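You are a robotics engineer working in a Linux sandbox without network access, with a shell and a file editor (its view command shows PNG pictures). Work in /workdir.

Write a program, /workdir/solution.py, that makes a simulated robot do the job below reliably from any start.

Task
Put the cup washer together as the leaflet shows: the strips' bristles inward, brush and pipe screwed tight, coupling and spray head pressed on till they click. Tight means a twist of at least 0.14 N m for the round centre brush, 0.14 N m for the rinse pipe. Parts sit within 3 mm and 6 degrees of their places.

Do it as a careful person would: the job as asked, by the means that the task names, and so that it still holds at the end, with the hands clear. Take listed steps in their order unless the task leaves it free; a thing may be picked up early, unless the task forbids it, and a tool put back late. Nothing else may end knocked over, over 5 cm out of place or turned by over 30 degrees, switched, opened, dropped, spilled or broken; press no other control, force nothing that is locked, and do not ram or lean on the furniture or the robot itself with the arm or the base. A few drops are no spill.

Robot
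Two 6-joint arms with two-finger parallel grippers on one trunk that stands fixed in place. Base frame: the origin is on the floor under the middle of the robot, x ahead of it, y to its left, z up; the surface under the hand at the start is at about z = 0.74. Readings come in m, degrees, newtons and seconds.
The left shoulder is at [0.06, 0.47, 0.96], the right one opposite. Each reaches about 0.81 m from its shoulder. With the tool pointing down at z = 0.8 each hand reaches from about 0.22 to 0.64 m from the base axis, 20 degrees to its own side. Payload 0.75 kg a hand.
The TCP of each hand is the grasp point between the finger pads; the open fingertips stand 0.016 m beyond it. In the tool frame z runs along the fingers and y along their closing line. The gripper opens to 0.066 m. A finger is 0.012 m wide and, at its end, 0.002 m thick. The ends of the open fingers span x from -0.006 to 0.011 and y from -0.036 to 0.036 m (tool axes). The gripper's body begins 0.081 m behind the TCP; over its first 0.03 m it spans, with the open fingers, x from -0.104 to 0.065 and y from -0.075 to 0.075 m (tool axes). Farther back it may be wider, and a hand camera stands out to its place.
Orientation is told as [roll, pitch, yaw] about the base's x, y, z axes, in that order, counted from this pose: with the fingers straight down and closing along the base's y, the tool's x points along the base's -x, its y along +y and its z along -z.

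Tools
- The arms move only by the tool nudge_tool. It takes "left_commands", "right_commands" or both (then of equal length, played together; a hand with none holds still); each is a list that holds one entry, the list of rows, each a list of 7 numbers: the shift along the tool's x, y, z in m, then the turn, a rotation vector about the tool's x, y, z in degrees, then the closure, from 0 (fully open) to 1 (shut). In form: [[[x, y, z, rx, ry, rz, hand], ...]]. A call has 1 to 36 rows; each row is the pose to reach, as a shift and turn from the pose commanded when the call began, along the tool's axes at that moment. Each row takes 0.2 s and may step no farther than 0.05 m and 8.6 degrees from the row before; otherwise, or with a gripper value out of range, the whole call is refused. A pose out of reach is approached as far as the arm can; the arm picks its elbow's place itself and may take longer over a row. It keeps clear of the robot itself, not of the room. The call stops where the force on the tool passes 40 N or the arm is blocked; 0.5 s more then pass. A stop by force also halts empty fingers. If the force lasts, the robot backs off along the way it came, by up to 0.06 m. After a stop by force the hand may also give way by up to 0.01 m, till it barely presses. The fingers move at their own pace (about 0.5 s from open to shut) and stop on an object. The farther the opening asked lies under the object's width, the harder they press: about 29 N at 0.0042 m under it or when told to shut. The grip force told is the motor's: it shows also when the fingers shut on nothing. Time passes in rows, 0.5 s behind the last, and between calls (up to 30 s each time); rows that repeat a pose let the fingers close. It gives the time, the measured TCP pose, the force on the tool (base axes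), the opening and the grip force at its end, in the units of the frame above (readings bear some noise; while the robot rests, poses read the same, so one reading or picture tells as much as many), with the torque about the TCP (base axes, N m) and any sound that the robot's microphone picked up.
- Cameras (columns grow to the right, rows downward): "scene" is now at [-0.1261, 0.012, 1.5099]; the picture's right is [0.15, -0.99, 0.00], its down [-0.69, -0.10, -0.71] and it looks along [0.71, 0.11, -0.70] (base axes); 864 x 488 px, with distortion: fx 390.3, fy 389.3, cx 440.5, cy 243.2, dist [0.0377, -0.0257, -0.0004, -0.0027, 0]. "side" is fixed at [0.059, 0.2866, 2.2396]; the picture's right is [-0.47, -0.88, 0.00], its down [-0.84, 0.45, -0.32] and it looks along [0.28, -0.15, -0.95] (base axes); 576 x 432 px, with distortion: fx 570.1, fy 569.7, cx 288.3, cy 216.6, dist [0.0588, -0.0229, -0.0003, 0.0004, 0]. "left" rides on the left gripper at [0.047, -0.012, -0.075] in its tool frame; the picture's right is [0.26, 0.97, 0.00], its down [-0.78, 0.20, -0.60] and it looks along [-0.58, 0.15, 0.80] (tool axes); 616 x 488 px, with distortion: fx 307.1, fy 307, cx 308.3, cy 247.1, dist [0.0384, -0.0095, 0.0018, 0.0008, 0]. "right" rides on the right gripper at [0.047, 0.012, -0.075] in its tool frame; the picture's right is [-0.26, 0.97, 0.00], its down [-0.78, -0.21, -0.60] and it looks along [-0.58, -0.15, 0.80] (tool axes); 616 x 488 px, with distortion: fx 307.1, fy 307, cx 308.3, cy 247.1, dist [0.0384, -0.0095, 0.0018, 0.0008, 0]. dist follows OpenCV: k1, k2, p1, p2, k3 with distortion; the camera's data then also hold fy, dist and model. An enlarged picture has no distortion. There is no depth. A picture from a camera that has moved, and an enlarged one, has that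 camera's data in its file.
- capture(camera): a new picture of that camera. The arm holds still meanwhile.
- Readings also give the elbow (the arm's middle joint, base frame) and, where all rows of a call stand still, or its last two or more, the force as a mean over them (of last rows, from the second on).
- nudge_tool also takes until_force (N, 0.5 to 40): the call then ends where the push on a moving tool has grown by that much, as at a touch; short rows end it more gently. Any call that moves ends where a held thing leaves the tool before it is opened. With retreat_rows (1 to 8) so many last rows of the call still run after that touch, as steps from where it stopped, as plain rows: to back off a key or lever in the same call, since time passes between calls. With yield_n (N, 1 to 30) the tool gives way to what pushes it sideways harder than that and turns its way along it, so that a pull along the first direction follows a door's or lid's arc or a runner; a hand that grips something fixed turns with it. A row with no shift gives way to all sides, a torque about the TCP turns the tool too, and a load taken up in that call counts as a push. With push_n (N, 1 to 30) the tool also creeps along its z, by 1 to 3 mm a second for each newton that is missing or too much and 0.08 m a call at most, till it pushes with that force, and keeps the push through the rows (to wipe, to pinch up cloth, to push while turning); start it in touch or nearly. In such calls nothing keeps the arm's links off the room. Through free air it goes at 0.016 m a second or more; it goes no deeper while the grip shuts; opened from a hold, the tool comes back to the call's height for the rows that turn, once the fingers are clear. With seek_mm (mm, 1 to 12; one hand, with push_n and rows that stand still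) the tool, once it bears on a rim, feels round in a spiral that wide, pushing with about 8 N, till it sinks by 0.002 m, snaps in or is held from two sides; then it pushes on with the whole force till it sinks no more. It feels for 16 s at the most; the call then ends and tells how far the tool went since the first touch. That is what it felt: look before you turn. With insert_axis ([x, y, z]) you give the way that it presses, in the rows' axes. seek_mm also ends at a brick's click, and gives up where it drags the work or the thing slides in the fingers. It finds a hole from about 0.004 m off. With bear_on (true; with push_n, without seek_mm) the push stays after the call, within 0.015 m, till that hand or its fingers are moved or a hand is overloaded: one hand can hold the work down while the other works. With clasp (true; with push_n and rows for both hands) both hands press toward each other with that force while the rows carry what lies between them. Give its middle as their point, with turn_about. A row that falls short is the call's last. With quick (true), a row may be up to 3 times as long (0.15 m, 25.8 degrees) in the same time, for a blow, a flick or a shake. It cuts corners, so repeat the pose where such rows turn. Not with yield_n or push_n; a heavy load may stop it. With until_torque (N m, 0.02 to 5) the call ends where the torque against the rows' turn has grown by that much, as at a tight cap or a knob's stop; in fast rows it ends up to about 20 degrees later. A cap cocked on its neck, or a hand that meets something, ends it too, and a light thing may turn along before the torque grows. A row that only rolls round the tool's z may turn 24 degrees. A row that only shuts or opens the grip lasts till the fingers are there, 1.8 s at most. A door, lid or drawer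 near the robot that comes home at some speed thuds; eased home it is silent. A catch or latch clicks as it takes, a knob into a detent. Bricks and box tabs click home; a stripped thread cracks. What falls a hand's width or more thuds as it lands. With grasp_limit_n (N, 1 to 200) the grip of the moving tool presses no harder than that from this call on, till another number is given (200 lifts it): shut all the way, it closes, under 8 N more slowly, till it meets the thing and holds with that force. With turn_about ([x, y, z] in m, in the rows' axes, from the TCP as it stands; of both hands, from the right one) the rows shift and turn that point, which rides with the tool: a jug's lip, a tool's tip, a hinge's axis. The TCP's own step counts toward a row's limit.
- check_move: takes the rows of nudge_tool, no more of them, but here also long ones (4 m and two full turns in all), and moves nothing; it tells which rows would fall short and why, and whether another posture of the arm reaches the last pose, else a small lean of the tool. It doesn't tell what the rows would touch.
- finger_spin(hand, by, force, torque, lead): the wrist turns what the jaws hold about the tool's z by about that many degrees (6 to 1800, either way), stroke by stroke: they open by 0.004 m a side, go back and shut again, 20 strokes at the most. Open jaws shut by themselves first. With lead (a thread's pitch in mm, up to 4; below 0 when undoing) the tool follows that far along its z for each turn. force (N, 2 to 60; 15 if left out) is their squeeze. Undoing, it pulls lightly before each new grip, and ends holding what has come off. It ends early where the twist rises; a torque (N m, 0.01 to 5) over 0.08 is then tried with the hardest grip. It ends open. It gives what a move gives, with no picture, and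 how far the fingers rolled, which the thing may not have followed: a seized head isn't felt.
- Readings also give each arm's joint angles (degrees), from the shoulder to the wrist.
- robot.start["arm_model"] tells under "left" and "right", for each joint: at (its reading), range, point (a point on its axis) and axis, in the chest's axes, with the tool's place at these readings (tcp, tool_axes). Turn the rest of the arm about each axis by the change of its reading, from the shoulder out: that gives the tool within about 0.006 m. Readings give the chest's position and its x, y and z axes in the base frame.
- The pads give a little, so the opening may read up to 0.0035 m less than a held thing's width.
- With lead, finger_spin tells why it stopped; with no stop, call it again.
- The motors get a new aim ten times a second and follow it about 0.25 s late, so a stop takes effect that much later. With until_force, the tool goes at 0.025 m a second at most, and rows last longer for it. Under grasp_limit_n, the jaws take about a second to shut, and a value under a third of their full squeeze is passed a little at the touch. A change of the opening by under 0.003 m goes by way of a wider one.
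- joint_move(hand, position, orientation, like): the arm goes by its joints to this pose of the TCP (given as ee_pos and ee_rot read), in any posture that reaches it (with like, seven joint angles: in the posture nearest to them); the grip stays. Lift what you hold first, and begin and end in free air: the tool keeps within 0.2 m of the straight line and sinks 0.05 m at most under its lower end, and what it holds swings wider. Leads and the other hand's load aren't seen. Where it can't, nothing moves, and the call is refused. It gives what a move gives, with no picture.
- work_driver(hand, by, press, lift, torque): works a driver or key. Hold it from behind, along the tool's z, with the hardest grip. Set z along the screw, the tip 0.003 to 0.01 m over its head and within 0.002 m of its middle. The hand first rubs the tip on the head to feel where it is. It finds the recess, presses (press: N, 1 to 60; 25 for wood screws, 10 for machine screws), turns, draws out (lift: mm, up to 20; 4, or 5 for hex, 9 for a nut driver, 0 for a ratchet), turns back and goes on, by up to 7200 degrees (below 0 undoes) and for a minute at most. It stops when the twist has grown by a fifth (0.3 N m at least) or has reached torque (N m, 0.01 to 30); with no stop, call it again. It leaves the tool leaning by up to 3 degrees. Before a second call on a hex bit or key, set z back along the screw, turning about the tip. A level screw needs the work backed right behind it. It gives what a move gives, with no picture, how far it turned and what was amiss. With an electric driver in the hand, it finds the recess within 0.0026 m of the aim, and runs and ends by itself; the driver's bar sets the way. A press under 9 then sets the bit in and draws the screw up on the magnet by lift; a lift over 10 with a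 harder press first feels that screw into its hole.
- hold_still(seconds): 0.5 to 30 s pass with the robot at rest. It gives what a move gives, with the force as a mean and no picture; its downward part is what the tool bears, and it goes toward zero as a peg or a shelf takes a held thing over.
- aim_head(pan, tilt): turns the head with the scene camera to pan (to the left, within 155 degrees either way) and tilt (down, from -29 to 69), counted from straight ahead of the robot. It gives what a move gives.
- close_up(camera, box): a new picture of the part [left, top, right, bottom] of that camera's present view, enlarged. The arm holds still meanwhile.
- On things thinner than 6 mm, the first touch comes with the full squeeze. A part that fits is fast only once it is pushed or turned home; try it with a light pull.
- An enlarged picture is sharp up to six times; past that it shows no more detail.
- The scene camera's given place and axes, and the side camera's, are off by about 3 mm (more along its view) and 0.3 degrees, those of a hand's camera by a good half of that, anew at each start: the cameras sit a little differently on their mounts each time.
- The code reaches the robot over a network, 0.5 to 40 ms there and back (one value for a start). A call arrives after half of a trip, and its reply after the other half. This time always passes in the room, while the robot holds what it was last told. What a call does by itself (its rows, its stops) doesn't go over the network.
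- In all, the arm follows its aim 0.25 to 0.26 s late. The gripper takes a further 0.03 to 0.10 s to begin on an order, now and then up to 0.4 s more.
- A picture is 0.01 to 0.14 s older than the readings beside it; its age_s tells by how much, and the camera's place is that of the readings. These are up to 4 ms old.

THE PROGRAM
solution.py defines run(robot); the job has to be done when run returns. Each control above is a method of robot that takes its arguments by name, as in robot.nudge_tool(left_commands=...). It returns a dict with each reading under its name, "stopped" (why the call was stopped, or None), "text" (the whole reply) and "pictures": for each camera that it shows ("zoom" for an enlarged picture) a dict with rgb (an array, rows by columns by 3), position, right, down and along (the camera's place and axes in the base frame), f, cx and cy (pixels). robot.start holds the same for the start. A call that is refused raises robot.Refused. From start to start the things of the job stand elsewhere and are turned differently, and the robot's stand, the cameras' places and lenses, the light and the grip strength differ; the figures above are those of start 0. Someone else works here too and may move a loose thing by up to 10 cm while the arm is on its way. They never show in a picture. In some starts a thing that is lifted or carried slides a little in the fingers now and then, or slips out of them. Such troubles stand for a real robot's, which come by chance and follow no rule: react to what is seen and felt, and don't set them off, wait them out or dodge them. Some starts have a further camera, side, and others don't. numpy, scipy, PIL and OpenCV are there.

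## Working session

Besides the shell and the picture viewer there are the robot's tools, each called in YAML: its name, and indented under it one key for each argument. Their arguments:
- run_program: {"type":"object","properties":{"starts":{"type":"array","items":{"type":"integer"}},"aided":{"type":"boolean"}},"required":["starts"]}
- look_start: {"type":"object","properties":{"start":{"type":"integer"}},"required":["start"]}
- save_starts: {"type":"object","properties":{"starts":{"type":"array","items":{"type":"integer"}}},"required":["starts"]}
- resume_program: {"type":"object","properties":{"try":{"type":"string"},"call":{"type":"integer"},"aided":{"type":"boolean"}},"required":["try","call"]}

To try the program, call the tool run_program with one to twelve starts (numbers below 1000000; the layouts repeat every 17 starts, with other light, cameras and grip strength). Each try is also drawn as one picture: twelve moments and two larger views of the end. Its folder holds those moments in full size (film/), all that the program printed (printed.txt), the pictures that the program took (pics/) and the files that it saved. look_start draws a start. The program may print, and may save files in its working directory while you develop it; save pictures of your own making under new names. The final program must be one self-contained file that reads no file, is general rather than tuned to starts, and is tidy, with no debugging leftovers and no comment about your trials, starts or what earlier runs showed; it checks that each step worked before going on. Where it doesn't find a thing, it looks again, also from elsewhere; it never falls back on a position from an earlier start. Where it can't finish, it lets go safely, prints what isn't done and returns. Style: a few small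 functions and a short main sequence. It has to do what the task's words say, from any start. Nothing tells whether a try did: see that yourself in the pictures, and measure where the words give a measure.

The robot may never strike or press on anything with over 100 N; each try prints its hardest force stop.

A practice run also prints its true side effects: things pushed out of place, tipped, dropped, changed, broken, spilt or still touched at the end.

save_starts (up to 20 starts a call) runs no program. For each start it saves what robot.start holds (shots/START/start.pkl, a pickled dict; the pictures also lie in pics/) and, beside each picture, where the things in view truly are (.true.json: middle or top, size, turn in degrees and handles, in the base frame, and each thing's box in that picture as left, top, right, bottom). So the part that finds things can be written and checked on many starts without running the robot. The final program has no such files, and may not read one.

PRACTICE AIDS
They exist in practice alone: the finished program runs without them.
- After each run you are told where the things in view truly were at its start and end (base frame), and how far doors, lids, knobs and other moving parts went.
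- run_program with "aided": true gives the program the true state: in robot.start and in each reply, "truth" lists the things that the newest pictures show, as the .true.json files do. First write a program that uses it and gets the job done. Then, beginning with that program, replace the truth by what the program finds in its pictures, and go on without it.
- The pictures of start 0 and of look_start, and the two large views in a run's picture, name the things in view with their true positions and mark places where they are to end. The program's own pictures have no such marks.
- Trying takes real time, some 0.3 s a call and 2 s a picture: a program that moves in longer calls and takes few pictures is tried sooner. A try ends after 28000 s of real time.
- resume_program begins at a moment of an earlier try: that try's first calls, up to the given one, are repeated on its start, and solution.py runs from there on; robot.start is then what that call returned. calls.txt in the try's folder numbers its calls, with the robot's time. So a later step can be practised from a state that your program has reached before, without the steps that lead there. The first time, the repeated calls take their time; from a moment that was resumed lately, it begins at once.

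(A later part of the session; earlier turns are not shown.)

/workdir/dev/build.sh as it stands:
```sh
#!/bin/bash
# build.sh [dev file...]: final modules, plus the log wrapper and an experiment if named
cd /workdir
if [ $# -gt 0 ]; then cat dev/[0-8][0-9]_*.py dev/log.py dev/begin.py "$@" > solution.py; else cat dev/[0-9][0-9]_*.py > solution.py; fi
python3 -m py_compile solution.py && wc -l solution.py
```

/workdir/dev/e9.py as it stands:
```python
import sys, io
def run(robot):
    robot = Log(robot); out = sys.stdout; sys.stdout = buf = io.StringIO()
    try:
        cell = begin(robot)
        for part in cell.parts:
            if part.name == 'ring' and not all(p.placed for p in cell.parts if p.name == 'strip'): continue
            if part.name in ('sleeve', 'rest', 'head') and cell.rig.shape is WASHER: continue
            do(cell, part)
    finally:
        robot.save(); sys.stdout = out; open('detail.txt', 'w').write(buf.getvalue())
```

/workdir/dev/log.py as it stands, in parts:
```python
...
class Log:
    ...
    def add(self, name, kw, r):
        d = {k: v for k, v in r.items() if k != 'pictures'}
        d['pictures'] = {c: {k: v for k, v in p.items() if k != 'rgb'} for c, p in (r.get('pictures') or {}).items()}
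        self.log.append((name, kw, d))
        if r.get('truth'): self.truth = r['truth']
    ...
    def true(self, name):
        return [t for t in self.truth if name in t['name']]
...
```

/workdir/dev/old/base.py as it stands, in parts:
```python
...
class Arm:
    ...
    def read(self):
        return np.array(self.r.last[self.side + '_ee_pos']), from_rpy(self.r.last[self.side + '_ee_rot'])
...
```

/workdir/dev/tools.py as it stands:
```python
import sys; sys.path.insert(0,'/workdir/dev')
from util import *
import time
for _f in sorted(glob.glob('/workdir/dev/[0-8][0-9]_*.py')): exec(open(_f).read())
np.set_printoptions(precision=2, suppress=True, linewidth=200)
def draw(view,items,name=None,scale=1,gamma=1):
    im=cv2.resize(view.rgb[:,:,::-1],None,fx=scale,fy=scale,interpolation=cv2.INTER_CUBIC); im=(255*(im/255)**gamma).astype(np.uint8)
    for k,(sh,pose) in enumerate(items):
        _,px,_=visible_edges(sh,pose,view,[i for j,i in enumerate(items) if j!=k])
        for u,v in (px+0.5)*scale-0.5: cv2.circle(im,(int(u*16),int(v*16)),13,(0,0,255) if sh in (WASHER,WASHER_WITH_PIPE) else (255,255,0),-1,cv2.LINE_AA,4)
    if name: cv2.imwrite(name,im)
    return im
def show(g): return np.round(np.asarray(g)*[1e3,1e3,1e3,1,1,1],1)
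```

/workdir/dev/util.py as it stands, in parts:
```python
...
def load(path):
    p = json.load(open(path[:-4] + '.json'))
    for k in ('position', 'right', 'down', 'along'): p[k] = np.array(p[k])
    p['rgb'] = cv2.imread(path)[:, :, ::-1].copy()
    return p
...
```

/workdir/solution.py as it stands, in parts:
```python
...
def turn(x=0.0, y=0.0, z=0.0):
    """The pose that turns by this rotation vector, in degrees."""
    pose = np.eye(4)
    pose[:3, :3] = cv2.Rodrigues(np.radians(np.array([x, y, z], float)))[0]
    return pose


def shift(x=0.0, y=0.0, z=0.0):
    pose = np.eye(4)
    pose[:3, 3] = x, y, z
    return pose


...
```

run_program:
  starts: [26,33,25,31,22,21,35,32]
  aided: true

```text
start 26: the program crashed; ended at 7 s after 7 calls; force stops 0; side effects: none; picture: runs/016_start26/film.png
truly, at the start (base frame, m): blue cup washer middle [0.448, 0.07, 0.817], turned -86.0 degrees; brush strip middle [0.458, 0.432, 0.826], turned -93.0 degrees; brush strip middle [0.455, 0.38, 0.826], turned -93.0 degrees; brush strip middle [0.453, 0.328, 0.826], turned -93.0 degrees; brush strip middle [0.451, 0.276, 0.826], turned -93.0 degrees; grey pot ring middle [0.326, 0.32, 0.757], turned 79.0 degrees; drain sieve middle [0.292, 0.022, 0.754], turned 173.0 degrees; orange tablet cage middle [0.605, 0.062, 0.759], turned 145.0 degrees; white valve sleeve middle [0.383, -0.314, 0.753], turned -55.0 degrees; green cup rest middle [0.344, -0.174, 0.749], turned -28.0 degrees; round centre brush middle [0.479, -0.209, 0.831], turned 90.0 degrees; brass hose coupling middle [0.294, 0.176, 0.768], turned -14.0 degrees; rinse pipe middle [0.479, -0.299, 0.818], turned 90.0 degrees; yellow spray head middle [0.323, -0.288, 0.751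], turned -87.0 degrees; peg holder middle [0.479, -0.251, 0.755], turned -90.0 degrees
truly, at the end (base frame, m): blue cup washer middle [0.448, 0.07, 0.817], turned -86.0 degrees; brush strip middle [0.458, 0.432, 0.826], turned -93.0 degrees; brush strip middle [0.455, 0.38, 0.826], turned -93.0 degrees; brush strip middle [0.453, 0.328, 0.826], turned -93.0 degrees; brush strip middle [0.451, 0.276, 0.826], turned -93.0 degrees; grey pot ring middle [0.326, 0.32, 0.757], turned 79.0 degrees; drain sieve middle [0.292, 0.022, 0.754], turned 173.0 degrees; orange tablet cage middle [0.605, 0.062, 0.759], turned 145.0 degrees; white valve sleeve middle [0.383, -0.314, 0.753], turned -55.0 degrees; green cup rest middle [0.344, -0.174, 0.749], turned -28.0 degrees; round centre brush middle [0.479, -0.209, 0.831], turned 90.0 degrees; brass hose coupling middle [0.294, 0.176, 0.768], turned -14.0 degrees; rinse pipe middle [0.479, -0.299, 0.818], turned 90.0 degrees; yellow spray head middle [0.323, -0.288, 0.751], turned -87.0 degrees; herb dip middle [0.315, -0.535, 0.751], turned -89.0 degrees; mustard dip middle [0.315, -0.44, 0.751], turned -93.0 degrees
Traceback (most recent call last):
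  File "solution.py", line 1125, in run
    cell = begin(robot)
  File "solution.py", line 1052, in begin
    for part, pose in zip([p for p in cell.parts if p.name == name], true_poses(robot, name)): part.pose = pose
                                                                     ^^^^^^^^^^
NameError: name 'true_poses' is not defined

start 33: the program crashed; ended at 6 s after 7 calls; force stops 0; side effects: none; picture: runs/016_start33/film.png
truly, at the start (base frame, m): blue cup washer middle [0.448, 0.106, 0.817], turned -89.0 degrees; brush strip middle [0.55, 0.462, 0.826], turned -80.0 degrees; brush strip middle [0.559, 0.411, 0.826], turned -80.0 degrees; brush strip middle [0.568, 0.36, 0.826], turned -80.0 degrees; brush strip middle [0.578, 0.309, 0.826], turned -80.0 degrees; grey pot ring middle [0.386, 0.408, 0.757], turned 96.0 degrees; drain sieve middle [0.288, -0.032, 0.754], turned 85.0 degrees; orange tablet cage middle [0.586, 0.197, 0.759], turned -29.0 degrees; white valve sleeve middle [0.578, -0.085, 0.753], turned -158.0 degrees; green cup rest middle [0.301, -0.155, 0.749], turned -16.0 degrees; round centre brush middle [0.432, -0.128, 0.831], turned 107.0 degrees; brass hose coupling middle [0.32, 0.185, 0.768], turned 17.0 degrees; rinse pipe middle [0.459, -0.214, 0.818], turned 107.0 degrees; yellow spray head middle [0.301, -0.275, 0.751], turned 171.0 degrees; peg holder middle [0.445, -0.168, 0.755], turned -73.0 degrees; mustard dip middle [0.315, -0.39, 0.751], turned -93.0 degrees
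truly, at the end (base frame, m): blue cup washer middle [0.448, 0.106, 0.817], turned -89.0 degrees; brush strip middle [0.55, 0.462, 0.826], turned -80.0 degrees; brush strip middle [0.559, 0.411, 0.826], turned -80.0 degrees; brush strip middle [0.568, 0.36, 0.826], turned -80.0 degrees; brush strip middle [0.578, 0.309, 0.826], turned -80.0 degrees; grey pot ring middle [0.386, 0.408, 0.757], turned 96.0 degrees; drain sieve middle [0.288, -0.032, 0.754], turned 85.0 degrees; orange tablet cage middle [0.586, 0.197, 0.759], turned -29.0 degrees; white valve sleeve middle [0.578, -0.085, 0.753], turned -158.0 degrees; green cup rest middle [0.301, -0.155, 0.749], turned -16.0 degrees; round centre brush middle [0.432, -0.128, 0.831], turned 107.0 degrees; brass hose coupling middle [0.32, 0.185, 0.768], turned 17.0 degrees; rinse pipe middle [0.459, -0.214, 0.818], turned 107.0 degrees; yellow spray head middle [0.301, -0.275, 0.751], turned 171.0 degrees; herb dip middle [0.315, -0.485, 0.751], turned -89.0 degrees; brown pizza box right front ear middle [0.282, -0.641, 0.741], turned to -0.0 degrees (shut 90.0, open 0.0)
truly, parts that move: brown pizza box right front ear turns from 90 (shut) to 0 (open) degrees: -0 at the start, -0 to -0 on the way, -0 at the end
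Traceback (most recent call last):
  File "solution.py", line 1125, in run
    cell = begin(robot)
  File "solution.py", line 1052, in begin
    for part, pose in zip([p for p in cell.parts if p.name == name], true_poses(robot, name)): part.pose = pose
                                                                     ^^^^^^^^^^
NameError: name 'true_poses' is not defined

start 25: the program crashed; ended at 6 s after 7 calls; force stops 0; side effects: none; picture: runs/016_start25/film.png
truly, at the start (base frame, m): blue cup washer middle [0.474, 0.133, 0.817], turned -86.0 degrees; brush strip middle [0.573, 0.505, 0.826], turned -96.0 degrees; brush strip middle [0.568, 0.453, 0.826], turned -96.0 degrees; brush strip middle [0.563, 0.402, 0.826], turned -96.0 degrees; brush strip middle [0.557, 0.35, 0.826], turned -96.0 degrees; grey pot ring middle [0.404, 0.477, 0.757], turned -149.0 degrees; drain sieve middle [0.603, 0.193, 0.754], turned -53.0 degrees; orange tablet cage middle [0.352, 0.163, 0.759], turned 179.0 degrees; white valve sleeve middle [0.288, -0.221, 0.753], turned 99.0 degrees; green cup rest middle [0.372, -0.1, 0.749], turned 16.0 degrees; round centre brush middle [0.557, -0.133, 0.831], turned 62.0 degrees; brass hose coupling middle [0.345, 0.025, 0.768], turned 112.0 degrees; rinse pipe middle [0.514, -0.212, 0.818], turned 62.0 degrees; yellow spray head middle [0.277, -0.092, 0.751], turned -139.0 degrees; peg holder middle [0.537, -0.17, 0.755], turned -118.0 degrees; mustard dip middle [0.365, -0.39, 0.751], turned -93.0 degrees
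truly, at the end (base frame, m): blue cup washer middle [0.474, 0.133, 0.817], turned -86.0 degrees; brush strip middle [0.573, 0.505, 0.826], turned -96.0 degrees; brush strip middle [0.568, 0.453, 0.826], turned -96.0 degrees; brush strip middle [0.563, 0.402, 0.826], turned -96.0 degrees; brush strip middle [0.557, 0.35, 0.826], turned -96.0 degrees; grey pot ring middle [0.404, 0.477, 0.757], turned -149.0 degrees; drain sieve middle [0.603, 0.193, 0.754], turned -53.0 degrees; orange tablet cage middle [0.352, 0.163, 0.759], turned 179.0 degrees; white valve sleeve middle [0.288, -0.221, 0.753], turned 99.0 degrees; green cup rest middle [0.372, -0.1, 0.749], turned 16.0 degrees; round centre brush middle [0.557, -0.133, 0.831], turned 62.0 degrees; brass hose coupling middle [0.345, 0.025, 0.768], turned 112.0 degrees; rinse pipe middle [0.514, -0.212, 0.818], turned 62.0 degrees; yellow spray head middle [0.277, -0.092, 0.751], turned -139.0 degrees; herb dip middle [0.365, -0.485, 0.751], turned -89.0 degrees; brown pizza box right front ear middle [0.332, -0.641, 0.741], turned to -0.0 degrees (shut 90.0, open 0.0)
truly, parts that move: brown pizza box right front ear turns from 90 (shut) to 0 (open) degrees: -0 at the start, -0 to -0 on the way, -0 at the end
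Traceback (most recent call last):
  File "solution.py", line 1125, in run
    cell = begin(robot)
  File "solution.py", line 1052, in begin
    for part, pose in zip([p for p in cell.parts if p.name == name], true_poses(robot, name)): part.pose = pose
                                                                     ^^^^^^^^^^
NameError: name 'true_poses' is not defined

start 31: the program crashed; ended at 5 s after 7 calls; force stops 0; side effects: none; picture: runs/016_start31/film.png
truly, at the start (base frame, m): blue cup washer middle [0.489, 0.053, 0.817], turned -88.0 degrees; brush strip middle [0.631, 0.446, 0.826], turned -96.0 degrees; brush strip middle [0.626, 0.394, 0.826], turned -96.0 degrees; brush strip middle [0.621, 0.343, 0.826], turned -96.0 degrees; brush strip middle [0.616, 0.291, 0.826], turned -96.0 degrees; grey pot ring middle [0.38, 0.35, 0.757], turned 179.0 degrees; drain sieve middle [0.303, -0.116, 0.754], turned -120.0 degrees; orange tablet cage middle [0.347, -0.027, 0.759], turned -176.0 degrees; white valve sleeve middle [0.512, -0.133, 0.753], turned 153.0 degrees; green cup rest middle [0.367, -0.266, 0.749], turned 13.0 degrees; round centre brush middle [0.537, -0.235, 0.831], turned 97.0 degrees; brass hose coupling middle [0.337, 0.102, 0.768], turned 35.0 degrees; rinse pipe middle [0.548, -0.325, 0.818], turned 97.0 degrees; yellow spray head middle [0.454, -0.195, 0.751], turned 60.0 degrees; peg holder middle [0.542, -0.277, 0.755], turned -83.0 degrees; steel collar middle [0.59, 0.74, 0.761], turned 90.0 degrees
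truly, at the end (base frame, m): blue cup washer middle [0.489, 0.053, 0.817], turned -88.0 degrees; brush strip middle [0.631, 0.446, 0.826], turned -96.0 degrees; brush strip middle [0.626, 0.394, 0.826], turned -96.0 degrees; brush strip middle [0.621, 0.343, 0.826], turned -96.0 degrees; brush strip middle [0.616, 0.291, 0.826], turned -96.0 degrees; grey pot ring middle [0.38, 0.35, 0.757], turned 179.0 degrees; drain sieve middle [0.303, -0.116, 0.754], turned -120.0 degrees; orange tablet cage middle [0.347, -0.027, 0.759], turned -176.0 degrees; white valve sleeve middle [0.512, -0.133, 0.753], turned 153.0 degrees; green cup rest middle [0.367, -0.266, 0.749], turned 13.0 degrees; round centre brush middle [0.537, -0.235, 0.831], turned 97.0 degrees; brass hose coupling middle [0.337, 0.102, 0.768], turned 35.0 degrees; rinse pipe middle [0.548, -0.325, 0.818], turned 97.0 degrees; yellow spray head middle [0.454, -0.195, 0.751], turned 60.0 degrees; herb dip middle [0.365, -0.535, 0.751], turned -89.0 degrees; mustard dip middle [0.365, -0.44, 0.751], turned -93.0 degrees
Traceback (most recent call last):
  File "solution.py", line 1125, in run
    cell = begin(robot)
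  File "solution.py", line 1052, in begin
    for part, pose in zip([p for p in cell.parts if p.name == name], true_poses(robot, name)): part.pose = pose
                                                                     ^^^^^^^^^^
NameError: name 'true_poses' is not defined

start 22: the program crashed; ended at 5 s after 7 calls; force stops 0; side effects: none; picture: runs/016_start22/film.png
truly, at the start (base frame, m): blue cup washer middle [0.499, 0.039, 0.817], turned -86.0 degrees; brush strip middle [0.618, 0.436, 0.826], turned -99.0 degrees; brush strip middle [0.61, 0.385, 0.826], turned -99.0 degrees; brush strip middle [0.602, 0.333, 0.826], turned -99.0 degrees; brush strip middle [0.594, 0.282, 0.826], turned -99.0 degrees; grey pot ring middle [0.433, 0.404, 0.757], turned -67.0 degrees; drain sieve middle [0.336, -0.028, 0.754], turned 131.0 degrees; orange tablet cage middle [0.701, 0.16, 0.759], turned -83.0 degrees; white valve sleeve middle [0.643, -0.101, 0.753], turned -48.0 degrees; green cup rest middle [0.408, -0.211, 0.749], turned 160.0 degrees; round centre brush middle [0.663, -0.222, 0.831], turned 71.0 degrees; brass hose coupling middle [0.359, 0.028, 0.768], turned 47.0 degrees; rinse pipe middle [0.633, -0.307, 0.818], turned 71.0 degrees; yellow spray head middle [0.374, 0.094, 0.751], turned -157.0 degrees; steel collar middle [0.64, 0.74, 0.761], turned 90.0 degrees; white bearing ring middle [0.64, 0.795, 0.767], turned 90.0 degrees
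truly, at the end (base frame, m): blue cup washer middle [0.499, 0.039, 0.817], turned -86.0 degrees; brush strip middle [0.618, 0.436, 0.826], turned -99.0 degrees; brush strip middle [0.61, 0.385, 0.826], turned -99.0 degrees; brush strip middle [0.602, 0.333, 0.826], turned -99.0 degrees; brush strip middle [0.594, 0.282, 0.826], turned -99.0 degrees; grey pot ring middle [0.433, 0.404, 0.757], turned -67.0 degrees; drain sieve middle [0.336, -0.028, 0.754], turned 131.0 degrees; orange tablet cage middle [0.701, 0.16, 0.759], turned -83.0 degrees; white valve sleeve middle [0.643, -0.101, 0.753], turned -48.0 degrees; green cup rest middle [0.408, -0.211, 0.749], turned 160.0 degrees; round centre brush middle [0.663, -0.222, 0.831], turned 71.0 degrees; brass hose coupling middle [0.359, 0.028, 0.768], turned 47.0 degrees; rinse pipe middle [0.633, -0.307, 0.818], turned 71.0 degrees; yellow spray head middle [0.374, 0.094, 0.751], turned -157.0 degrees; herb dip middle [0.415, -0.535, 0.751], turned -89.0 degrees; mustard dip middle [0.415, -0.44, 0.751], turned -93.0 degrees
Traceback (most recent call last):
  File "solution.py", line 1125, in run
    cell = begin(robot)
  File "solution.py", line 1052, in begin
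    for part, pose in zip([p for p in cell.parts if p.name == name], true_poses(robot, name)): part.pose = pose
                                                                     ^^^^^^^^^^
NameError: name 'true_poses' is not defined

start 21: the program crashed; ended at 6 s after 7 calls; force stops 0; side effects: none; picture: runs/016_start21/film.png
truly, at the start (base frame, m): blue cup washer middle [0.49, 0.01, 0.817], turned -90.0 degrees; brush strip middle [0.515, 0.366, 0.826], turned -88.0 degrees; brush strip middle [0.517, 0.315, 0.826], turned -88.0 degrees; brush strip middle [0.519, 0.263, 0.826], turned -88.0 degrees; brush strip middle [0.521, 0.211, 0.826], turned -88.0 degrees; grey pot ring middle [0.354, 0.298, 0.757], turned 2.0 degrees; drain sieve middle [0.591, -0.188, 0.754], turned -2.0 degrees; orange tablet cage middle [0.369, -0.352, 0.759], turned 65.0 degrees; white valve sleeve middle [0.609, -0.028, 0.753], turned -135.0 degrees; green cup rest middle [0.416, -0.236, 0.749], turned -90.0 degrees; round centre brush middle [0.556, -0.279, 0.831], turned 99.0 degrees; brass hose coupling middle [0.342, -0.019, 0.768], turned -109.0 degrees; rinse pipe middle [0.57, -0.368, 0.818], turned 99.0 degrees; yellow spray head middle [0.672, -0.288, 0.751], turned 22.0 degrees; peg holder middle [0.562, -0.32, 0.755], turned -81.0 degrees; mustard dip middle [0.365, -0.49, 0.751], turned -93.0 degrees
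truly, at the end (base frame, m): blue cup washer middle [0.49, 0.01, 0.817], turned -90.0 degrees; brush strip middle [0.515, 0.366, 0.826], turned -88.0 degrees; brush strip middle [0.517, 0.315, 0.826], turned -88.0 degrees; brush strip middle [0.519, 0.263, 0.826], turned -88.0 degrees; brush strip middle [0.521, 0.211, 0.826], turned -88.0 degrees; grey pot ring middle [0.354, 0.298, 0.757], turned 2.0 degrees; drain sieve middle [0.591, -0.188, 0.754], turned -2.0 degrees; orange tablet cage middle [0.369, -0.352, 0.759], turned 65.0 degrees; white valve sleeve middle [0.609, -0.028, 0.753], turned -135.0 degrees; green cup rest middle [0.416, -0.236, 0.749], turned -90.0 degrees; round centre brush middle [0.556, -0.279, 0.831], turned 99.0 degrees; brass hose coupling middle [0.342, -0.019, 0.768], turned -109.0 degrees; rinse pipe middle [0.57, -0.368, 0.818], turned 99.0 degrees; yellow spray head middle [0.672, -0.288, 0.751], turned 22.0 degrees; herb dip middle [0.365, -0.585, 0.751], turned -89.0 degrees; mustard dip middle [0.365, -0.49, 0.751], turned -93.0 degrees
Traceback (most recent call last):
  File "solution.py", line 1125, in run
    cell = begin(robot)
  File "solution.py", line 1052, in begin
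    for part, pose in zip([p for p in cell.parts if p.name == name], true_poses(robot, name)): part.pose = pose
                                                                     ^^^^^^^^^^
NameError: name 'true_poses' is not defined

start 35: the program crashed; ended at 5 s after 7 calls; force stops 0; side effects: none; picture: runs/016_start35/film.png
truly, at the start (base frame, m): blue cup washer middle [0.44, -0.056, 0.817], turned -84.0 degrees; brush strip middle [0.614, 0.339, 0.826], turned -80.0 degrees; brush strip middle [0.624, 0.288, 0.826], turned -80.0 degrees; brush strip middle [0.633, 0.237, 0.826], turned -80.0 degrees; brush strip middle [0.643, 0.186, 0.826], turned -80.0 degrees; grey pot ring middle [0.474, 0.212, 0.757], turned 122.0 degrees; drain sieve middle [0.309, -0.129, 0.754], turned -173.0 degrees; orange tablet cage middle [0.324, 0.194, 0.759], turned 43.0 degrees; white valve sleeve middle [0.282, -0.215, 0.753], turned -107.0 degrees; green cup rest middle [0.333, -0.328, 0.749], turned 82.0 degrees; round centre brush middle [0.513, -0.31, 0.831], turned 105.0 degrees; brass hose coupling middle [0.301, 0.049, 0.768], turned 174.0 degrees; rinse pipe middle [0.536, -0.397, 0.818], turned 105.0 degrees; yellow spray head middle [0.575, -0.174, 0.751], turned -175.0 degrees; peg holder middle [0.524, -0.35, 0.755], turned -75.0 degrees; mustard dip middle [0.365, -0.54, 0.751], turned -93.0 degrees
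truly, at the end (base frame, m): blue cup washer middle [0.44, -0.056, 0.817], turned -84.0 degrees; brush strip middle [0.614, 0.339, 0.826], turned -80.0 degrees; brush strip middle [0.624, 0.288, 0.826], turned -80.0 degrees; brush strip middle [0.633, 0.237, 0.826], turned -80.0 degrees; brush strip middle [0.643, 0.186, 0.826], turned -80.0 degrees; grey pot ring middle [0.474, 0.212, 0.757], turned 122.0 degrees; drain sieve middle [0.309, -0.129, 0.754], turned -173.0 degrees; orange tablet cage middle [0.324, 0.194, 0.759], turned 43.0 degrees; white valve sleeve middle [0.282, -0.215, 0.753], turned -107.0 degrees; green cup rest middle [0.333, -0.328, 0.749], turned 82.0 degrees; round centre brush middle [0.513, -0.31, 0.831], turned 105.0 degrees; brass hose coupling middle [0.301, 0.049, 0.768], turned 174.0 degrees; rinse pipe middle [0.536, -0.397, 0.818], turned 105.0 degrees; yellow spray head middle [0.575, -0.174, 0.751], turned -175.0 degrees; mustard dip middle [0.365, -0.54, 0.751], turned -93.0 degrees; herb dip middle [0.365, -0.635, 0.751], turned -89.0 degrees
Traceback (most recent call last):
  File "solution.py", line 1125, in run
    cell = begin(robot)
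  File "solution.py", line 1052, in begin
    for part, pose in zip([p for p in cell.parts if p.name == name], true_poses(robot, name)): part.pose = pose
                                                                     ^^^^^^^^^^
NameError: name 'true_poses' is not defined

start 32: the program crashed; ended at 5 s after 7 calls; force stops 0; side effects: none; picture: runs/016_start32/film.png
truly, at the start (base frame, m): blue cup washer middle [0.491, 0.068, 0.817], turned -3.0 degrees; brush strip middle [0.661, 0.379, 0.826], turned -96.0 degrees; brush strip middle [0.656, 0.327, 0.826], turned -96.0 degrees; brush strip middle [0.651, 0.275, 0.826], turned -96.0 degrees; brush strip middle [0.645, 0.224, 0.826], turned -96.0 degrees; grey pot ring middle [0.435, 0.294, 0.757], turned 6.0 degrees; drain sieve middle [0.384, -0.103, 0.754], turned -49.0 degrees; orange tablet cage middle [0.433, -0.059, 0.759], turned 89.0 degrees; white valve sleeve middle [0.463, -0.268, 0.753], turned -143.0 degrees; green cup rest middle [0.323, -0.354, 0.749], turned -54.0 degrees; round centre brush middle [0.612, -0.149, 0.831], turned 69.0 degrees; brass hose coupling middle [0.297, 0.135, 0.768], turned -157.0 degrees; rinse pipe middle [0.579, -0.233, 0.818], turned 69.0 degrees; yellow spray head middle [0.405, -0.25, 0.751], turned -139.0 degrees; white bearing ring middle [0.59, 0.745, 0.767], turned 90.0 degrees; steel collar middle [0.59, 0.69, 0.761], turned 90.0 degrees
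truly, at the end (base frame, m): blue cup washer middle [0.491, 0.068, 0.817], turned -3.0 degrees; brush strip middle [0.661, 0.379, 0.826], turned -96.0 degrees; brush strip middle [0.656, 0.327, 0.826], turned -96.0 degrees; brush strip middle [0.651, 0.275, 0.826], turned -96.0 degrees; brush strip middle [0.645, 0.224, 0.826], turned -96.0 degrees; grey pot ring middle [0.435, 0.294, 0.757], turned 6.0 degrees; drain sieve middle [0.384, -0.103, 0.754], turned -49.0 degrees; orange tablet cage middle [0.433, -0.059, 0.759], turned 89.0 degrees; white valve sleeve middle [0.463, -0.268, 0.753], turned -143.0 degrees; green cup rest middle [0.323, -0.354, 0.749], turned -54.0 degrees; round centre brush middle [0.612, -0.149, 0.831], turned 69.0 degrees; brass hose coupling middle [0.297, 0.135, 0.768], turned -157.0 degrees; rinse pipe middle [0.579, -0.233, 0.818], turned 69.0 degrees; yellow spray head middle [0.405, -0.25, 0.751], turned -139.0 degrees; herb dip middle [0.365, -0.585, 0.751], turned -89.0 degrees; mustard dip middle [0.365, -0.49, 0.751], turned -93.0 degrees
Traceback (most recent call last):
  File "solution.py", line 1125, in run
    cell = begin(robot)
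  File "solution.py", line 1052, in begin
    for part, pose in zip([p for p in cell.parts if p.name == name], true_poses(robot, name)): part.pose = pose
                                                                     ^^^^^^^^^^
NameError: name 'true_poses' is not defined
```

```bash
cd /workdir && cat >> dev/log.py <<'E'
TRUE = {'cage': 'tablet cage', 'sieve': 'sieve', 'coupling': 'coupling', 'brush': 'centre brush', 'strip': 'brush strip', 'ring': 'pot ring', 'pipe': 'rinse pipe', 'sleeve': 'valve sleeve', 'rest': 'cup rest', 'head': 'spray head'}
def true_poses(robot, name):
    ts = [t for t in robot.true(TRUE[name]) if 'holder' not in t['name']]
    return [shift(*t['centre'][:2], t['foot_top_z'][0]) @ turn(z=t['yaw'] - 90 * (name == 'strip')) @ shift(x=-0.009 * (name == 'strip')) for t in ts]
E
cat > dev/names.py <<'E'
import symtable, builtins, sys, re
src = open('/workdir/solution.py').read(); top = symtable.symtable(src, 's', 'exec')
known = {s.get_name() for s in top.get_symbols() if s.is_assigned() or s.is_imported() or s.is_namespace()} | set(dir(builtins))
def walk(t):
    yield t
    for c in t.get_children(): yield from walk(c)
for t in walk(top): known |= {s.get_name() for s in t.get_symbols() if s.is_declared_global() and s.is_assigned()}
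used = set()
for t in walk(top):
    for s in t.get_symbols():
        if s.is_global() and s.is_referenced():
            used.add(s.get_name())
            if s.get_name() not in known: print('UNDEFINED', s.get_name(), 'in', t.get_name())
if len(sys.argv) > 1: print('unused:', sorted(known - used - set(dir(builtins))))
E
sed -i 's|python3 -m py_compile solution.py|python3 dev/names.py \&\& python3 -c "import solution"|' dev/build.sh; dev/build.sh dev/e8.py dev/e9.py; rm -rf runs/016_*
```

```text
1135 solution.py
```

run_program:
  starts: [33]
  aided: true

```text
start 33: the program ran to its end; ended at 791 s after 544 calls; force stops 3, the hardest at 40 N; side effects: none; picture: runs/017_start33/film.png
truly, at the start (base frame, m): blue cup washer middle [0.448, 0.106, 0.817], turned -89.0 degrees; brush strip middle [0.55, 0.462, 0.826], turned -80.0 degrees; brush strip middle [0.559, 0.411, 0.826], turned -80.0 degrees; brush strip middle [0.568, 0.36, 0.826], turned -80.0 degrees; brush strip middle [0.578, 0.309, 0.826], turned -80.0 degrees; grey pot ring middle [0.386, 0.408, 0.757], turned 96.0 degrees; drain sieve middle [0.288, -0.032, 0.754], turned 85.0 degrees; orange tablet cage middle [0.586, 0.197, 0.759], turned -29.0 degrees; white valve sleeve middle [0.578, -0.085, 0.753], turned -158.0 degrees; green cup rest middle [0.301, -0.155, 0.749], turned -16.0 degrees; round centre brush middle [0.432, -0.128, 0.831], turned 107.0 degrees; brass hose coupling middle [0.32, 0.185, 0.768], turned 17.0 degrees; rinse pipe middle [0.459, -0.214, 0.818], turned 107.0 degrees; yellow spray head middle [0.301, -0.275, 0.751], turned 171.0 degrees; peg holder middle [0.445, -0.168, 0.755], turned -73.0 degrees; mustard dip middle [0.315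, -0.39, 0.751], turned -93.0 degrees
truly, at the end (base frame, m): blue cup washer middle [0.435, 0.143, 0.817], turned -103.0 degrees; brush strip middle [0.459, 0.22, 0.82], turned -171.0 degrees; brush strip middle [0.489, 0.231, 0.844], turned -58.0 degrees; brush strip middle [0.426, 0.246, 0.844], turned 31.0 degrees; brush strip middle [0.579, 0.308, 0.826], turned -79.0 degrees; grey pot ring middle [0.386, 0.408, 0.757], turned 96.0 degrees; drain sieve middle [0.357, 0.041, 0.788], turned 95.0 degrees; orange tablet cage middle [0.376, 0.13, 0.793], turned -32.0 degrees; white valve sleeve middle [0.578, -0.085, 0.753], turned -158.0 degrees; green cup rest middle [0.301, -0.155, 0.749], turned -16.0 degrees; round centre brush middle [0.432, -0.128, 0.831], turned 107.0 degrees; brass hose coupling middle [0.46, 0.014, 0.808], turned -81.0 degrees; rinse pipe middle [0.459, -0.214, 0.818], turned 137.0 degrees; yellow spray head middle [0.301, -0.275, 0.751], turned 171.0 degrees; herb dip middle [0.315, -0.485, 0.751], turned -89.0 degrees; brown pizza box right front ear middle [0.282, -0.641, 0.741], turned to -0.0 degrees (shut 90.0, open 0.0)
truly, parts that move: brown pizza box right front ear turns from 90 (shut) to 0 (open) degrees: -0 at the start, -0 to -0 on the way, -0 at the end
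```

```bash
cd /workdir && cut -c1-170 runs/017_start33/detail.txt | grep -v '^[0-9]*  held' | head -150
```

```text
calib left 0.85 [-0.0554 -0.0189 0.19 0.166 -0.657 0.198]
calib right 0.93 [0.00661 -0.0238 0.0102 -0.751 0.0572 -2.22]
cage left tilt 0 [-27 66 34 0 80 -73] [-49 43 73 0 64 -110]
29  spot cage 0.34 [5.6 -0 -2.7 0 -0.1 0]
33  spot cage 0.44 [0.4 0.8 -0.8 0 -0 -0]
37  width 0.0221 0.024
56  entered [-0.6 0.3 -9.9 0.3 0.2 -0.1] [-1.7 1.6 0.4]
57  down [0.5 -0.5 1.9 -0.1 -0.2 -0.1] [-1.8 1.7 5.7]
   TRUE orange tablet cage xy [27.1 -54.5] foot 34 tilt 0 yaw 74.0
sieve right tilt 10 [62 38 92 2 40 -10] [52 47 66 5 57 -26]
69  spot sieve 0.89 [1.2 -2.4 -1.7 0 -0.1 0]
71  spot sieve 0.91 [0.1 0.2 0.4 0 -0.1 0]
73  width 0.0106 0.012
89  entered [0.7 -0.8 -2.5 0.2 0.2 -0.1] [-5.5 -6.2 7.1]
94  entered [0.8 -0.3 -1.8 0.2 0.1 -0.2] [-5.6 -6.6 5.9]
113  entered [1.2 0.8 -0.1 0.5 -0.3 -0.2] [-4.3 -5.1 10.7]
118  entered [1.5 1.6 0.9 0.7 -0.3 -0.3] [-3.9 -5.2 13.1]
130  entered [1.4 0.7 -1.5 0.4 -0.5 -0.2] [-1.9 -3.1 8.6]
135  entered [-0.2 1.7 -0.9 0.5 -0.2 -0] [-4.8 -6.5 7.7]
144  entered [1.5 0.5 0.3 0.4 -0.3 -0.2] [-4.3 -7.3 7.8]
149  entered [1.3 0.5 -5.3 0.4 -0.5 -0.1] [0.2 -0.4 0.1]
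150  down [-0.2 0.2 2.1 0.1 -0.1 -0] [-2.1 -2.8 -0.5]
   TRUE drain sieve xy [118 -52.1] foot 34 tilt 0 yaw 177.0
coupling left tilt 30 [-62 35 107 36 54 -134] [-48 54 57 3 39 -6]
162  spot coupling 0.75 [0.1 -1.7 1.1 -0 0 -0]
164  spot coupling 0.77 [0 -0.4 -0.1 -0 0 0]
168  width 0.0271 0.028
187  entered [1.2 -1.3 -2.4 -0.5 -0.6 -0.1] [-4.4 4 1.3]
192  entered [-0.1 -0.9 -3.2 -0.5 -0.2 0.1] [-2.1 2.5 -0.7]
208  entered [0.4 -0.8 -2.6 -0.2 -0.2 -0.1] [-6.4 7 3.5]
211  entered [2.8 -4.2 0.8 -1.1 -1 0] [0.9 -0.6 1.4]
221  entered [1.5 -1.1 -1.7 -0.5 -0.6 -0.1] [-1.7 0.8 1.7]
226  entered [1.2 -2.3 -2.2 -0.6 -0.4 -0] [-1.8 2.6 3.7]
245  entered [1.2 -1.8 -1.4 -0.5 -0.6 -0.1] [-1.9 2.8 1.8]
250  entered [1.2 -1.9 -0 -0.4 -0.7 -0] [-0.8 1.5 1]
265  entered [1.9 -3.7 0.6 -1 -0.7 -0.3] [-0.8 1.1 2.5]
270  entered [1.2 0 -3.8 -0.5 -0.3 0.2] [0.6 0 -0.5]
282  entered [2.1 -1.8 -2.8 -0.5 -0.9 0] [-3 3.4 3.6]
287  entered [2.7 -1.9 -0.1 -0.8 -0.9 -0.1] [0.5 -1.2 3.2]
313  entered [-0.7 2.5 -8.2 1.1 0.5 0.4] [0.5 -0.8 9.2]
314  down [0 0.1 8.6 0.5 -0.2 0.2] [-4.1 2.9 12]
315  pressed 8 [-1.6 1.4 8.4 1.9 0.6 0.4] [3.7 -6.2 8] 
316  pressed 14 [-4.4 3.3 7 3.8 1.5 0.2] [8.6 -9.1 11] 
317  pressed 20 [-5.4 4.1 6.6 5 2.5 0.1] [10.1 -10 12.1] 
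318  pressed 26 [-6 4.6 6.2 6.4 3.3 -0.5] [7.9 -9.5 15.7] 
319  pressed 32 [-6.2 4.8 5.8 7.3 4 -1] [7.9 -8.9 17.9] 
   TRUE brass hose coupling xy [110 42] foot 42 tilt 34 yaw -3.0
327  pressed 8 [-27.5 29.9 -9.2 17.6 9.8 -2.5] [5.2 -6.5 12.1] 
328  pressed 14 [-42 43.7 -9 26.2 13.9 -3.4] [9.2 -14.3 10.6] 
329  pressed 20 [-55.5 55 -9.6 35 16.9 -4.4] [9.9 -12.9 9.8] 
330  pressed 26 [-66.1 62.3 -10.5 42.9 18.9 -5.2] [8.8 -12.3 6.9] 
331  pressed 32 [-73.5 66.4 -11.1 50.1 19.4 -6.1] [9.3 -9.6 7.1] 
   TRUE brass hose coupling xy [119 54.6] foot 41 tilt 0 yaw 32.0
   TRUE brass hose coupling xy [121 52.7] foot 40 tilt 0 yaw 23.0
refind 0.30607060948223525 True
brush left tilt 40 [-58 53 44 0 43 -0] [-52 28 84 38 83 -117]
350  spot brush 0.44 [0.8 -3 0.6 -0.2 -0.5 -0]
354  spot brush 0.5 [-1.6 -0.8 0.3 0.8 -0.1 0]
358  width 0.0 0.026000000000000002
TROUBLE the fingers missed the brush
   TRUE round centre brush xy [264 40.2] foot 16 tilt 0 yaw -158.0
strip left tilt 10 [-1 26 85 2 59 -13] [-37 26 81 -3 63 15]
367  spot strip 0.94 [3.3 -3.7 1.3 -0.1 -1.2 -0.3]
371  spot strip 0.94 [0.2 0.4 0.4 0.1 -0.2 -0.1]
375  width 0.0228 0.024
401  entered [-2.5 2.3 -17.4 0.8 0.9 -0.2] [-0.8 1.5 0.2]
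402  down [16 1.2 17.6 0.1 -0.8 0.1] [-10.2 13.2 25.5]
   TRUE brush strip xy [-79.8 6.1] foot 22 tilt 45 yaw -68.0
   TRUE brush strip xy [-282 119] foot 15 tilt 2 yaw 16.0
   TRUE brush strip xy [-232 133] foot 15 tilt 2 yaw 16.0
   TRUE brush strip xy [-182 147] foot 15 tilt 2 yaw 16.0
strip left tilt 10 [-8 29 81 3 61 -19] [-34 24 86 10 68 -77]
414  spot strip 0.86 [3.6 -4.5 0.8 -0.1 -1.2 1.2]
418  spot strip 0.85 [0.8 0.6 0.3 0.2 -0.3 -0.7]
422  width 0.0228 0.024
448  entered [0.1 -0.3 -7.2 -0.1 -0.1 -0.1] [-1.6 0.2 1.4]
449  down [13 -2.4 2.3 1.4 0.2 0] [-7.2 6.9 8.9]
   TRUE brush strip xy [-80.4 4.7] foot 22 tilt 45 yaw -67.0
   TRUE brush strip xy [-98.9 31.7] foot 34 tilt 0 yaw 46.0
   TRUE brush strip xy [-240 96] foot 15 tilt 2 yaw 22.0
   TRUE brush strip xy [-192 116] foot 15 tilt 2 yaw 22.0
refind 0.4853227075947204 True
strip left tilt 10 [-15 42 58 9 85 -116] [-31 19 93 -9 73 120]
461  spot strip 0.77 [5.7 -6.7 2.3 -1.2 -2.2 -0.4]
465  spot strip 0.82 [1.5 -3.4 1.4 -1 -0.6 0.5]
469  width 0.0063 0.006
495  entered [-0 0.2 -8.3 0.2 -0.1 0] [-0.7 1.1 -1.8]
496  down [8.4 -0.7 0.1 1.2 1.2 -0.3] [-8.2 10.3 9.5]
   TRUE brush strip xy [-80.4 6.1] foot 22 tilt 45 yaw -68.0
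   TRUE brush strip xy [-97.9 32.8] foot 34 tilt 0 yaw 45.0
   TRUE brush strip xy [-98.3 -31.9] foot 34 tilt 1 yaw 134.0
   TRUE brush strip xy [-193 103] foot 15 tilt 2 yaw 24.0
strip left tilt 10 [-18 37 66 5 68 -30] [-37 24 85 -10 75 113]
508  spot strip 0.87 [3.9 -4.4 0.3 -0 -1 0.8]
512  spot strip 0.84 [0.9 0.3 0.6 0.2 -0.5 -0.2]
516  width 0.0 0.024
TROUBLE the fingers missed the strip
   TRUE brush strip xy [-80.4 6.1] foot 22 tilt 45 yaw -68.0
   TRUE brush strip xy [-97.9 32.8] foot 34 tilt 0 yaw 45.0
   TRUE brush strip xy [-98.3 -31.9] foot 34 tilt 1 yaw 134.0
   TRUE brush strip xy [-193 103] foot 15 tilt 2 yaw 24.0
pipe right tilt 30 [22 39 75 27 81 -123] [55 45 58 5 48 -10]
525  spot pipe 0.93 [1.6 -3 1.4 -0.2 -0 -0]
529  spot pipe 0.92 [0.6 -0.8 0.2 -0.3 -0.3 0]
532  width 0.0129 0.014
   TRUE rinse pipe xy [342 104] foot 16 tilt 0 yaw -120.0
```

```bash
cd /workdir && grep -n -E '^(38|39|40|43|44|45)[0-9] ' runs/017_start33/detail.txt | cut -c1-200; grep -i -E 'stop' runs/017_start33/calls.txt | cut -c1-250 | head; python3 - <<'E'
import pickle,numpy as np
L=pickle.load(open('/workdir/runs/017_start33/log.pkl','rb'))
for n,l in enumerate(L):
    if l[2].get('stopped'): print(n,l[0],l[2]['stopped'], l[2]['t'])
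for n in (400,401,402,447,448,449):
    print(n,L[n][0],L[n][2]['left_ee_pos'],L[n][2]['left_ee_rot'],L[n][2]['left_joint angles'],L[n][2]['left_contact_force'],len(L[n][1]['left_commands'][0]),np.round(L[n][1]['left_commands'][0][-1],4))
E
python3 dev/shownotes.py 017_start33 3 397 398 399 350 354 29
```

```text
90:380  held 0.83 [-0.4 -0.7 0.3 0.3 -0.3 0.1] lock 0.87 | r 0.96 0.88 [0.3 0.2 -0.1] | s 0.96 0.95 [0.2 0.1 0.1] = [14.6 -14 140] [1.6 3.4]
91:387  held 0.89 [-0.6 -0.1 0.4 -0 -0.2 0.2] lock 0.87 | r 0.96 0.84 [-0 0.4 0.3] | s 0.96 0.95 [0.1 -0.1 0.1] = [14.5 -3.4 123] [-0 1.2]
92:394  held 0.87 [-0.4 -0.6 -0.6 -0.2 0 -0.2] lock 0.86 | r 0.96 0.83 [0.4 0.3 0] | s 0.96 0.93 [0.1 -0.1 0.1] = [11.1 3.3 117] [-0.8 -0.4]
93:401  entered [-2.5 2.3 -17.4 0.8 0.9 -0.2] [-0.8 1.5 0.2]
94:402  down [16 1.2 17.6 0.1 -0.8 0.1] [-10.2 13.2 25.5]
95:403  held 0.7 [-2.8 -1.7 4 0.7 2.1 -0] lock 0.29 | r 0.36 | s 0.31 = [-6 -10.1 22.1] [-1.4 -0.7]
105:434  held 0.94 [-0.4 -0.5 0.3 -0.5 0.2 -0.1] lock 0.95 | r 0.97 0.88 [-0.2 0 0.3] | s 0.97 0.94 [-0 0.2 -0.1] = [-1.2 -10.8 126] [0.3 0.4]
106:441  held 0.94 [0.3 -0.3 0.1 -0.3 -0 0.3] lock 0.96 | r 0.95 0.91 [-0.1 0.4 0.1] | s 0.96 0.96 [-0 0.1 -0.1] = [-0.3 -3.8 121] [0.3 0.2]
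107:448  entered [0.1 -0.3 -7.2 -0.1 -0.1 -0.1] [-1.6 0.2 1.4]
108:449  down [13 -2.4 2.3 1.4 0.2 0] [-7.2 6.9 8.9]
109:450  held 0.55 [1.4 -4.5 -0.3 -2.4 -0.3 -0.2] lock 0.25 | r 0.54 0.48 [-1.1 -1.4 -2.8] | s 0.36 = [-7.1 11.4 -0.7] [-1.2 -0.9]
335 nudge_tool stopped in row 11 (left hand): the force on the tool passed its limit at 40 N (the readings are from after the stop); the commanded pose is now the measured one 448.5
336 nudge_tool stopped in row 4 (left hand): the force on the tool passed its limit at 40 N (the readings are from after the stop); the commanded pose is now the measured one 449.7
337 nudge_tool stopped in row 5 (left hand): the force on the tool passed its limit at 40 N (the readings are from after the stop); the commanded pose is now the measured one 451.1
534 nudge_tool stopped in row 11 (right hand): the held thing left the tool; the commanded pose is now the measured one 766.9
400 nudge_tool [0.4533, 0.1664, 1.0079] [-1.2, -8.3, -50.0] [36.4, 22.5, 0.0, 69.2, 3.2, 80.6, -14.1] [-1.8, 1.4, -1.1] 4 [-1.500e-03  2.000e-04 -5.000e-04 -1.380e-02 -2.139e-01  1.192e-01
  1.000e+00]
401 nudge_tool [0.4554, 0.1639, 0.9953] [-1.3, -8.7, -50.3] [36.4, 23.1, 0.0, 70.7, 3.4, 78.1, -14.5] [-0.8, 1.5, 0.2] 8 [-1.300e-03  1.000e-04  1.270e-02  7.490e-02 -3.641e-01  1.583e-01
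  1.000e+00]
402 nudge_tool [0.4712, 0.1652, 0.9123] [-0.4, -10.4, -50.2] [35.4, 27.5, 0.0, 80.0, 3.4, 62.7, -16.2] [-10.2, 13.2, 25.5] 21 [ 8.800e-03  4.000e-04  1.111e-01  3.704e-01 -1.490e-02  6.765e-01
  1.000e+00]
447 nudge_tool [0.4727, 0.2461, 1.0298] [-0.5, -9.8, 40.9] [32.4, 19.7, 0.0, 69.5, -9.2, 87.5, 73.3] [1.8, -1.6, 0.5] 4 [-3.00e-04  2.00e-04 -2.00e-04 -4.68e-02 -2.91e-02 -3.12e-02  1.00e+00]
448 nudge_tool [0.4729, 0.2466, 1.0202] [-0.5, -9.8, 41.0] [32.4, 19.7, 0.0, 71.4, -9.3, 85.7, 73.7] [-1.6, 0.2, 1.4] 10 [ 0.0019 -0.0018  0.0135 -0.0436 -0.0754  0.0713  1.    ]
449 nudge_tool [0.4857, 0.2444, 0.9117] [0.8, -10.5, 40.8] [32.1, 26.5, 0.0, 81.6, -10.9, 69.8, 76.5] [-7.2, 6.9, 8.9] 22 [ 0.0178 -0.0143  0.1094  0.0167 -0.4384  0.7443  1.    ]Traceback (most recent call last):
  File "/workdir/dev/shownotes.py", line 17, in <module>
    else: im=cv2.imread(files[n])
                        ~~~~~^^^
KeyError: 397
```

```bash
cd /workdir && awk '$1>=170 && $1<=314 && $2=="held"' runs/017_start33/detail.txt | cut -c1-170;  python3 dev/shownotes.py 017_start33 3 180 181 182 350 354 29
```

```text
173  held 0.75 [-0.2 -0.3 1 -0.2 0.4 0.2] lock 0.65 | r 0.79 0.75 [0.7 -0.8 -1.2] | s 0.75 0.0 [0 0 -0] = [-1.6 1.9 30.8] [-0.1 0.6]
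180  held 0.77 [-0.6 0.7 1.1 -0 -0.4 -0.1] lock 0.68 | r 0.82 0.77 [0.9 -0.9 -1.4] | s 0.71 0.0 [-0 -0 0] = [-0.5 -0.1 19.1] [0.1 -0.1]
194  held 0.79 [-1.3 1.5 1.6 2.7 2 -0.2] lock 0.65 | r 0.81 0.75 [0.6 -0.8 -1.3] | s 0.72 0.0 [-0 0 0] = [1 -0.6 20.8] [2.7 2.7]
198  held 0.76 [-0.7 0.9 1.2 0 -0.5 -0.1] lock 0.72 | r 0.82 0.79 [1 -1 -1.5] | s 0.71 0.0 [0 0 0] = [-0.1 0.5 19.3] [0.1 -0.2]
213  held 0.75 [-0.9 1 1.5 0.1 -0.3 -0.1] lock 0.68 | r 0.83 0.78 [0.9 -1 -1.4] | s 0.71 0.0 [0 -0 0] = [0.3 0.4 18] [0.2 0]
228  held 0.55 [-1.3 1.5 1.7 3.8 2.7 -0.4] lock 0.68 | r 0.82 0.78 [0.2 -0.5 -1.4] | s 0.73 0.0 [-0 0 -0] = [-0.1 -0.1 14.2] [6.1 5.6]
235  held 0.71 [-1.3 1.4 1.3 0.2 -0.1 -0.1] lock 0.72 | r 0.84 0.86 [0.9 -0.9 -1] | s 0.73 0.64 [-0 0 -0] = [-2.2 -0.3 17.2] [0.8 0.6]
252  held 0.7 [-1.2 1.1 1 1.1 0.7 -0.1] lock 0.72 | r 0.82 0.83 [0.8 -0.7 -0.9] | s 0.69 0.78 [-0.1 0.1 -0.2] = [0.4 -0.9 17.8] [1.4 0.9]
258  held 0.73 [-0.8 0.7 0.9 0.2 -0.1 -0.1] lock 0.68 | r 0.83 0.85 [0.8 -0.7 -0.6] | s 0.67 0.83 [-0.1 0.1 -0.2] = [-0.5 -0.8 19.8] [0.4 0]
272  held 0.74 [-0.7 0.7 0.8 0.3 -0.2 -0.2] lock 0.65 | r 0.78 0.85 [0.6 -0.7 -0.7] | s 0.67 0.78 [-0.1 0 -0.1] = [-0.3 -0.4 21.8] [-0.1 0]
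289  held 0.56 [-1 1.1 1.9 2.9 2.2 -0.2] lock 0.63 | r 0.73 0.62 [1.3 -1.4 -2.1] | s 0.65 0.75 [-0.3 -0.4 0.2] = [-2 1.8 19] [6 4.8]
296  held 0.77 [-2 2.9 0.6 1.6 2.3 0.1] lock 0.61 | r 0.69 0.83 [0.9 -0.9 -0.6] | s 0.74 0.72 [-0.3 -0.2 -0.1] = [-1.9 -0.6 20.1] [1.6 2.4]
303  held 0.81 [-0.8 1.2 0.6 -0.2 -0.1 0.1] lock 0.63 | r 0.68 0.85 [1.8 -1.3 -0.8] | s 0.76 0.85 [-0.1 -0.1 -0] = [-2.3 -3.4 17.7] [0.9 0.8]
```

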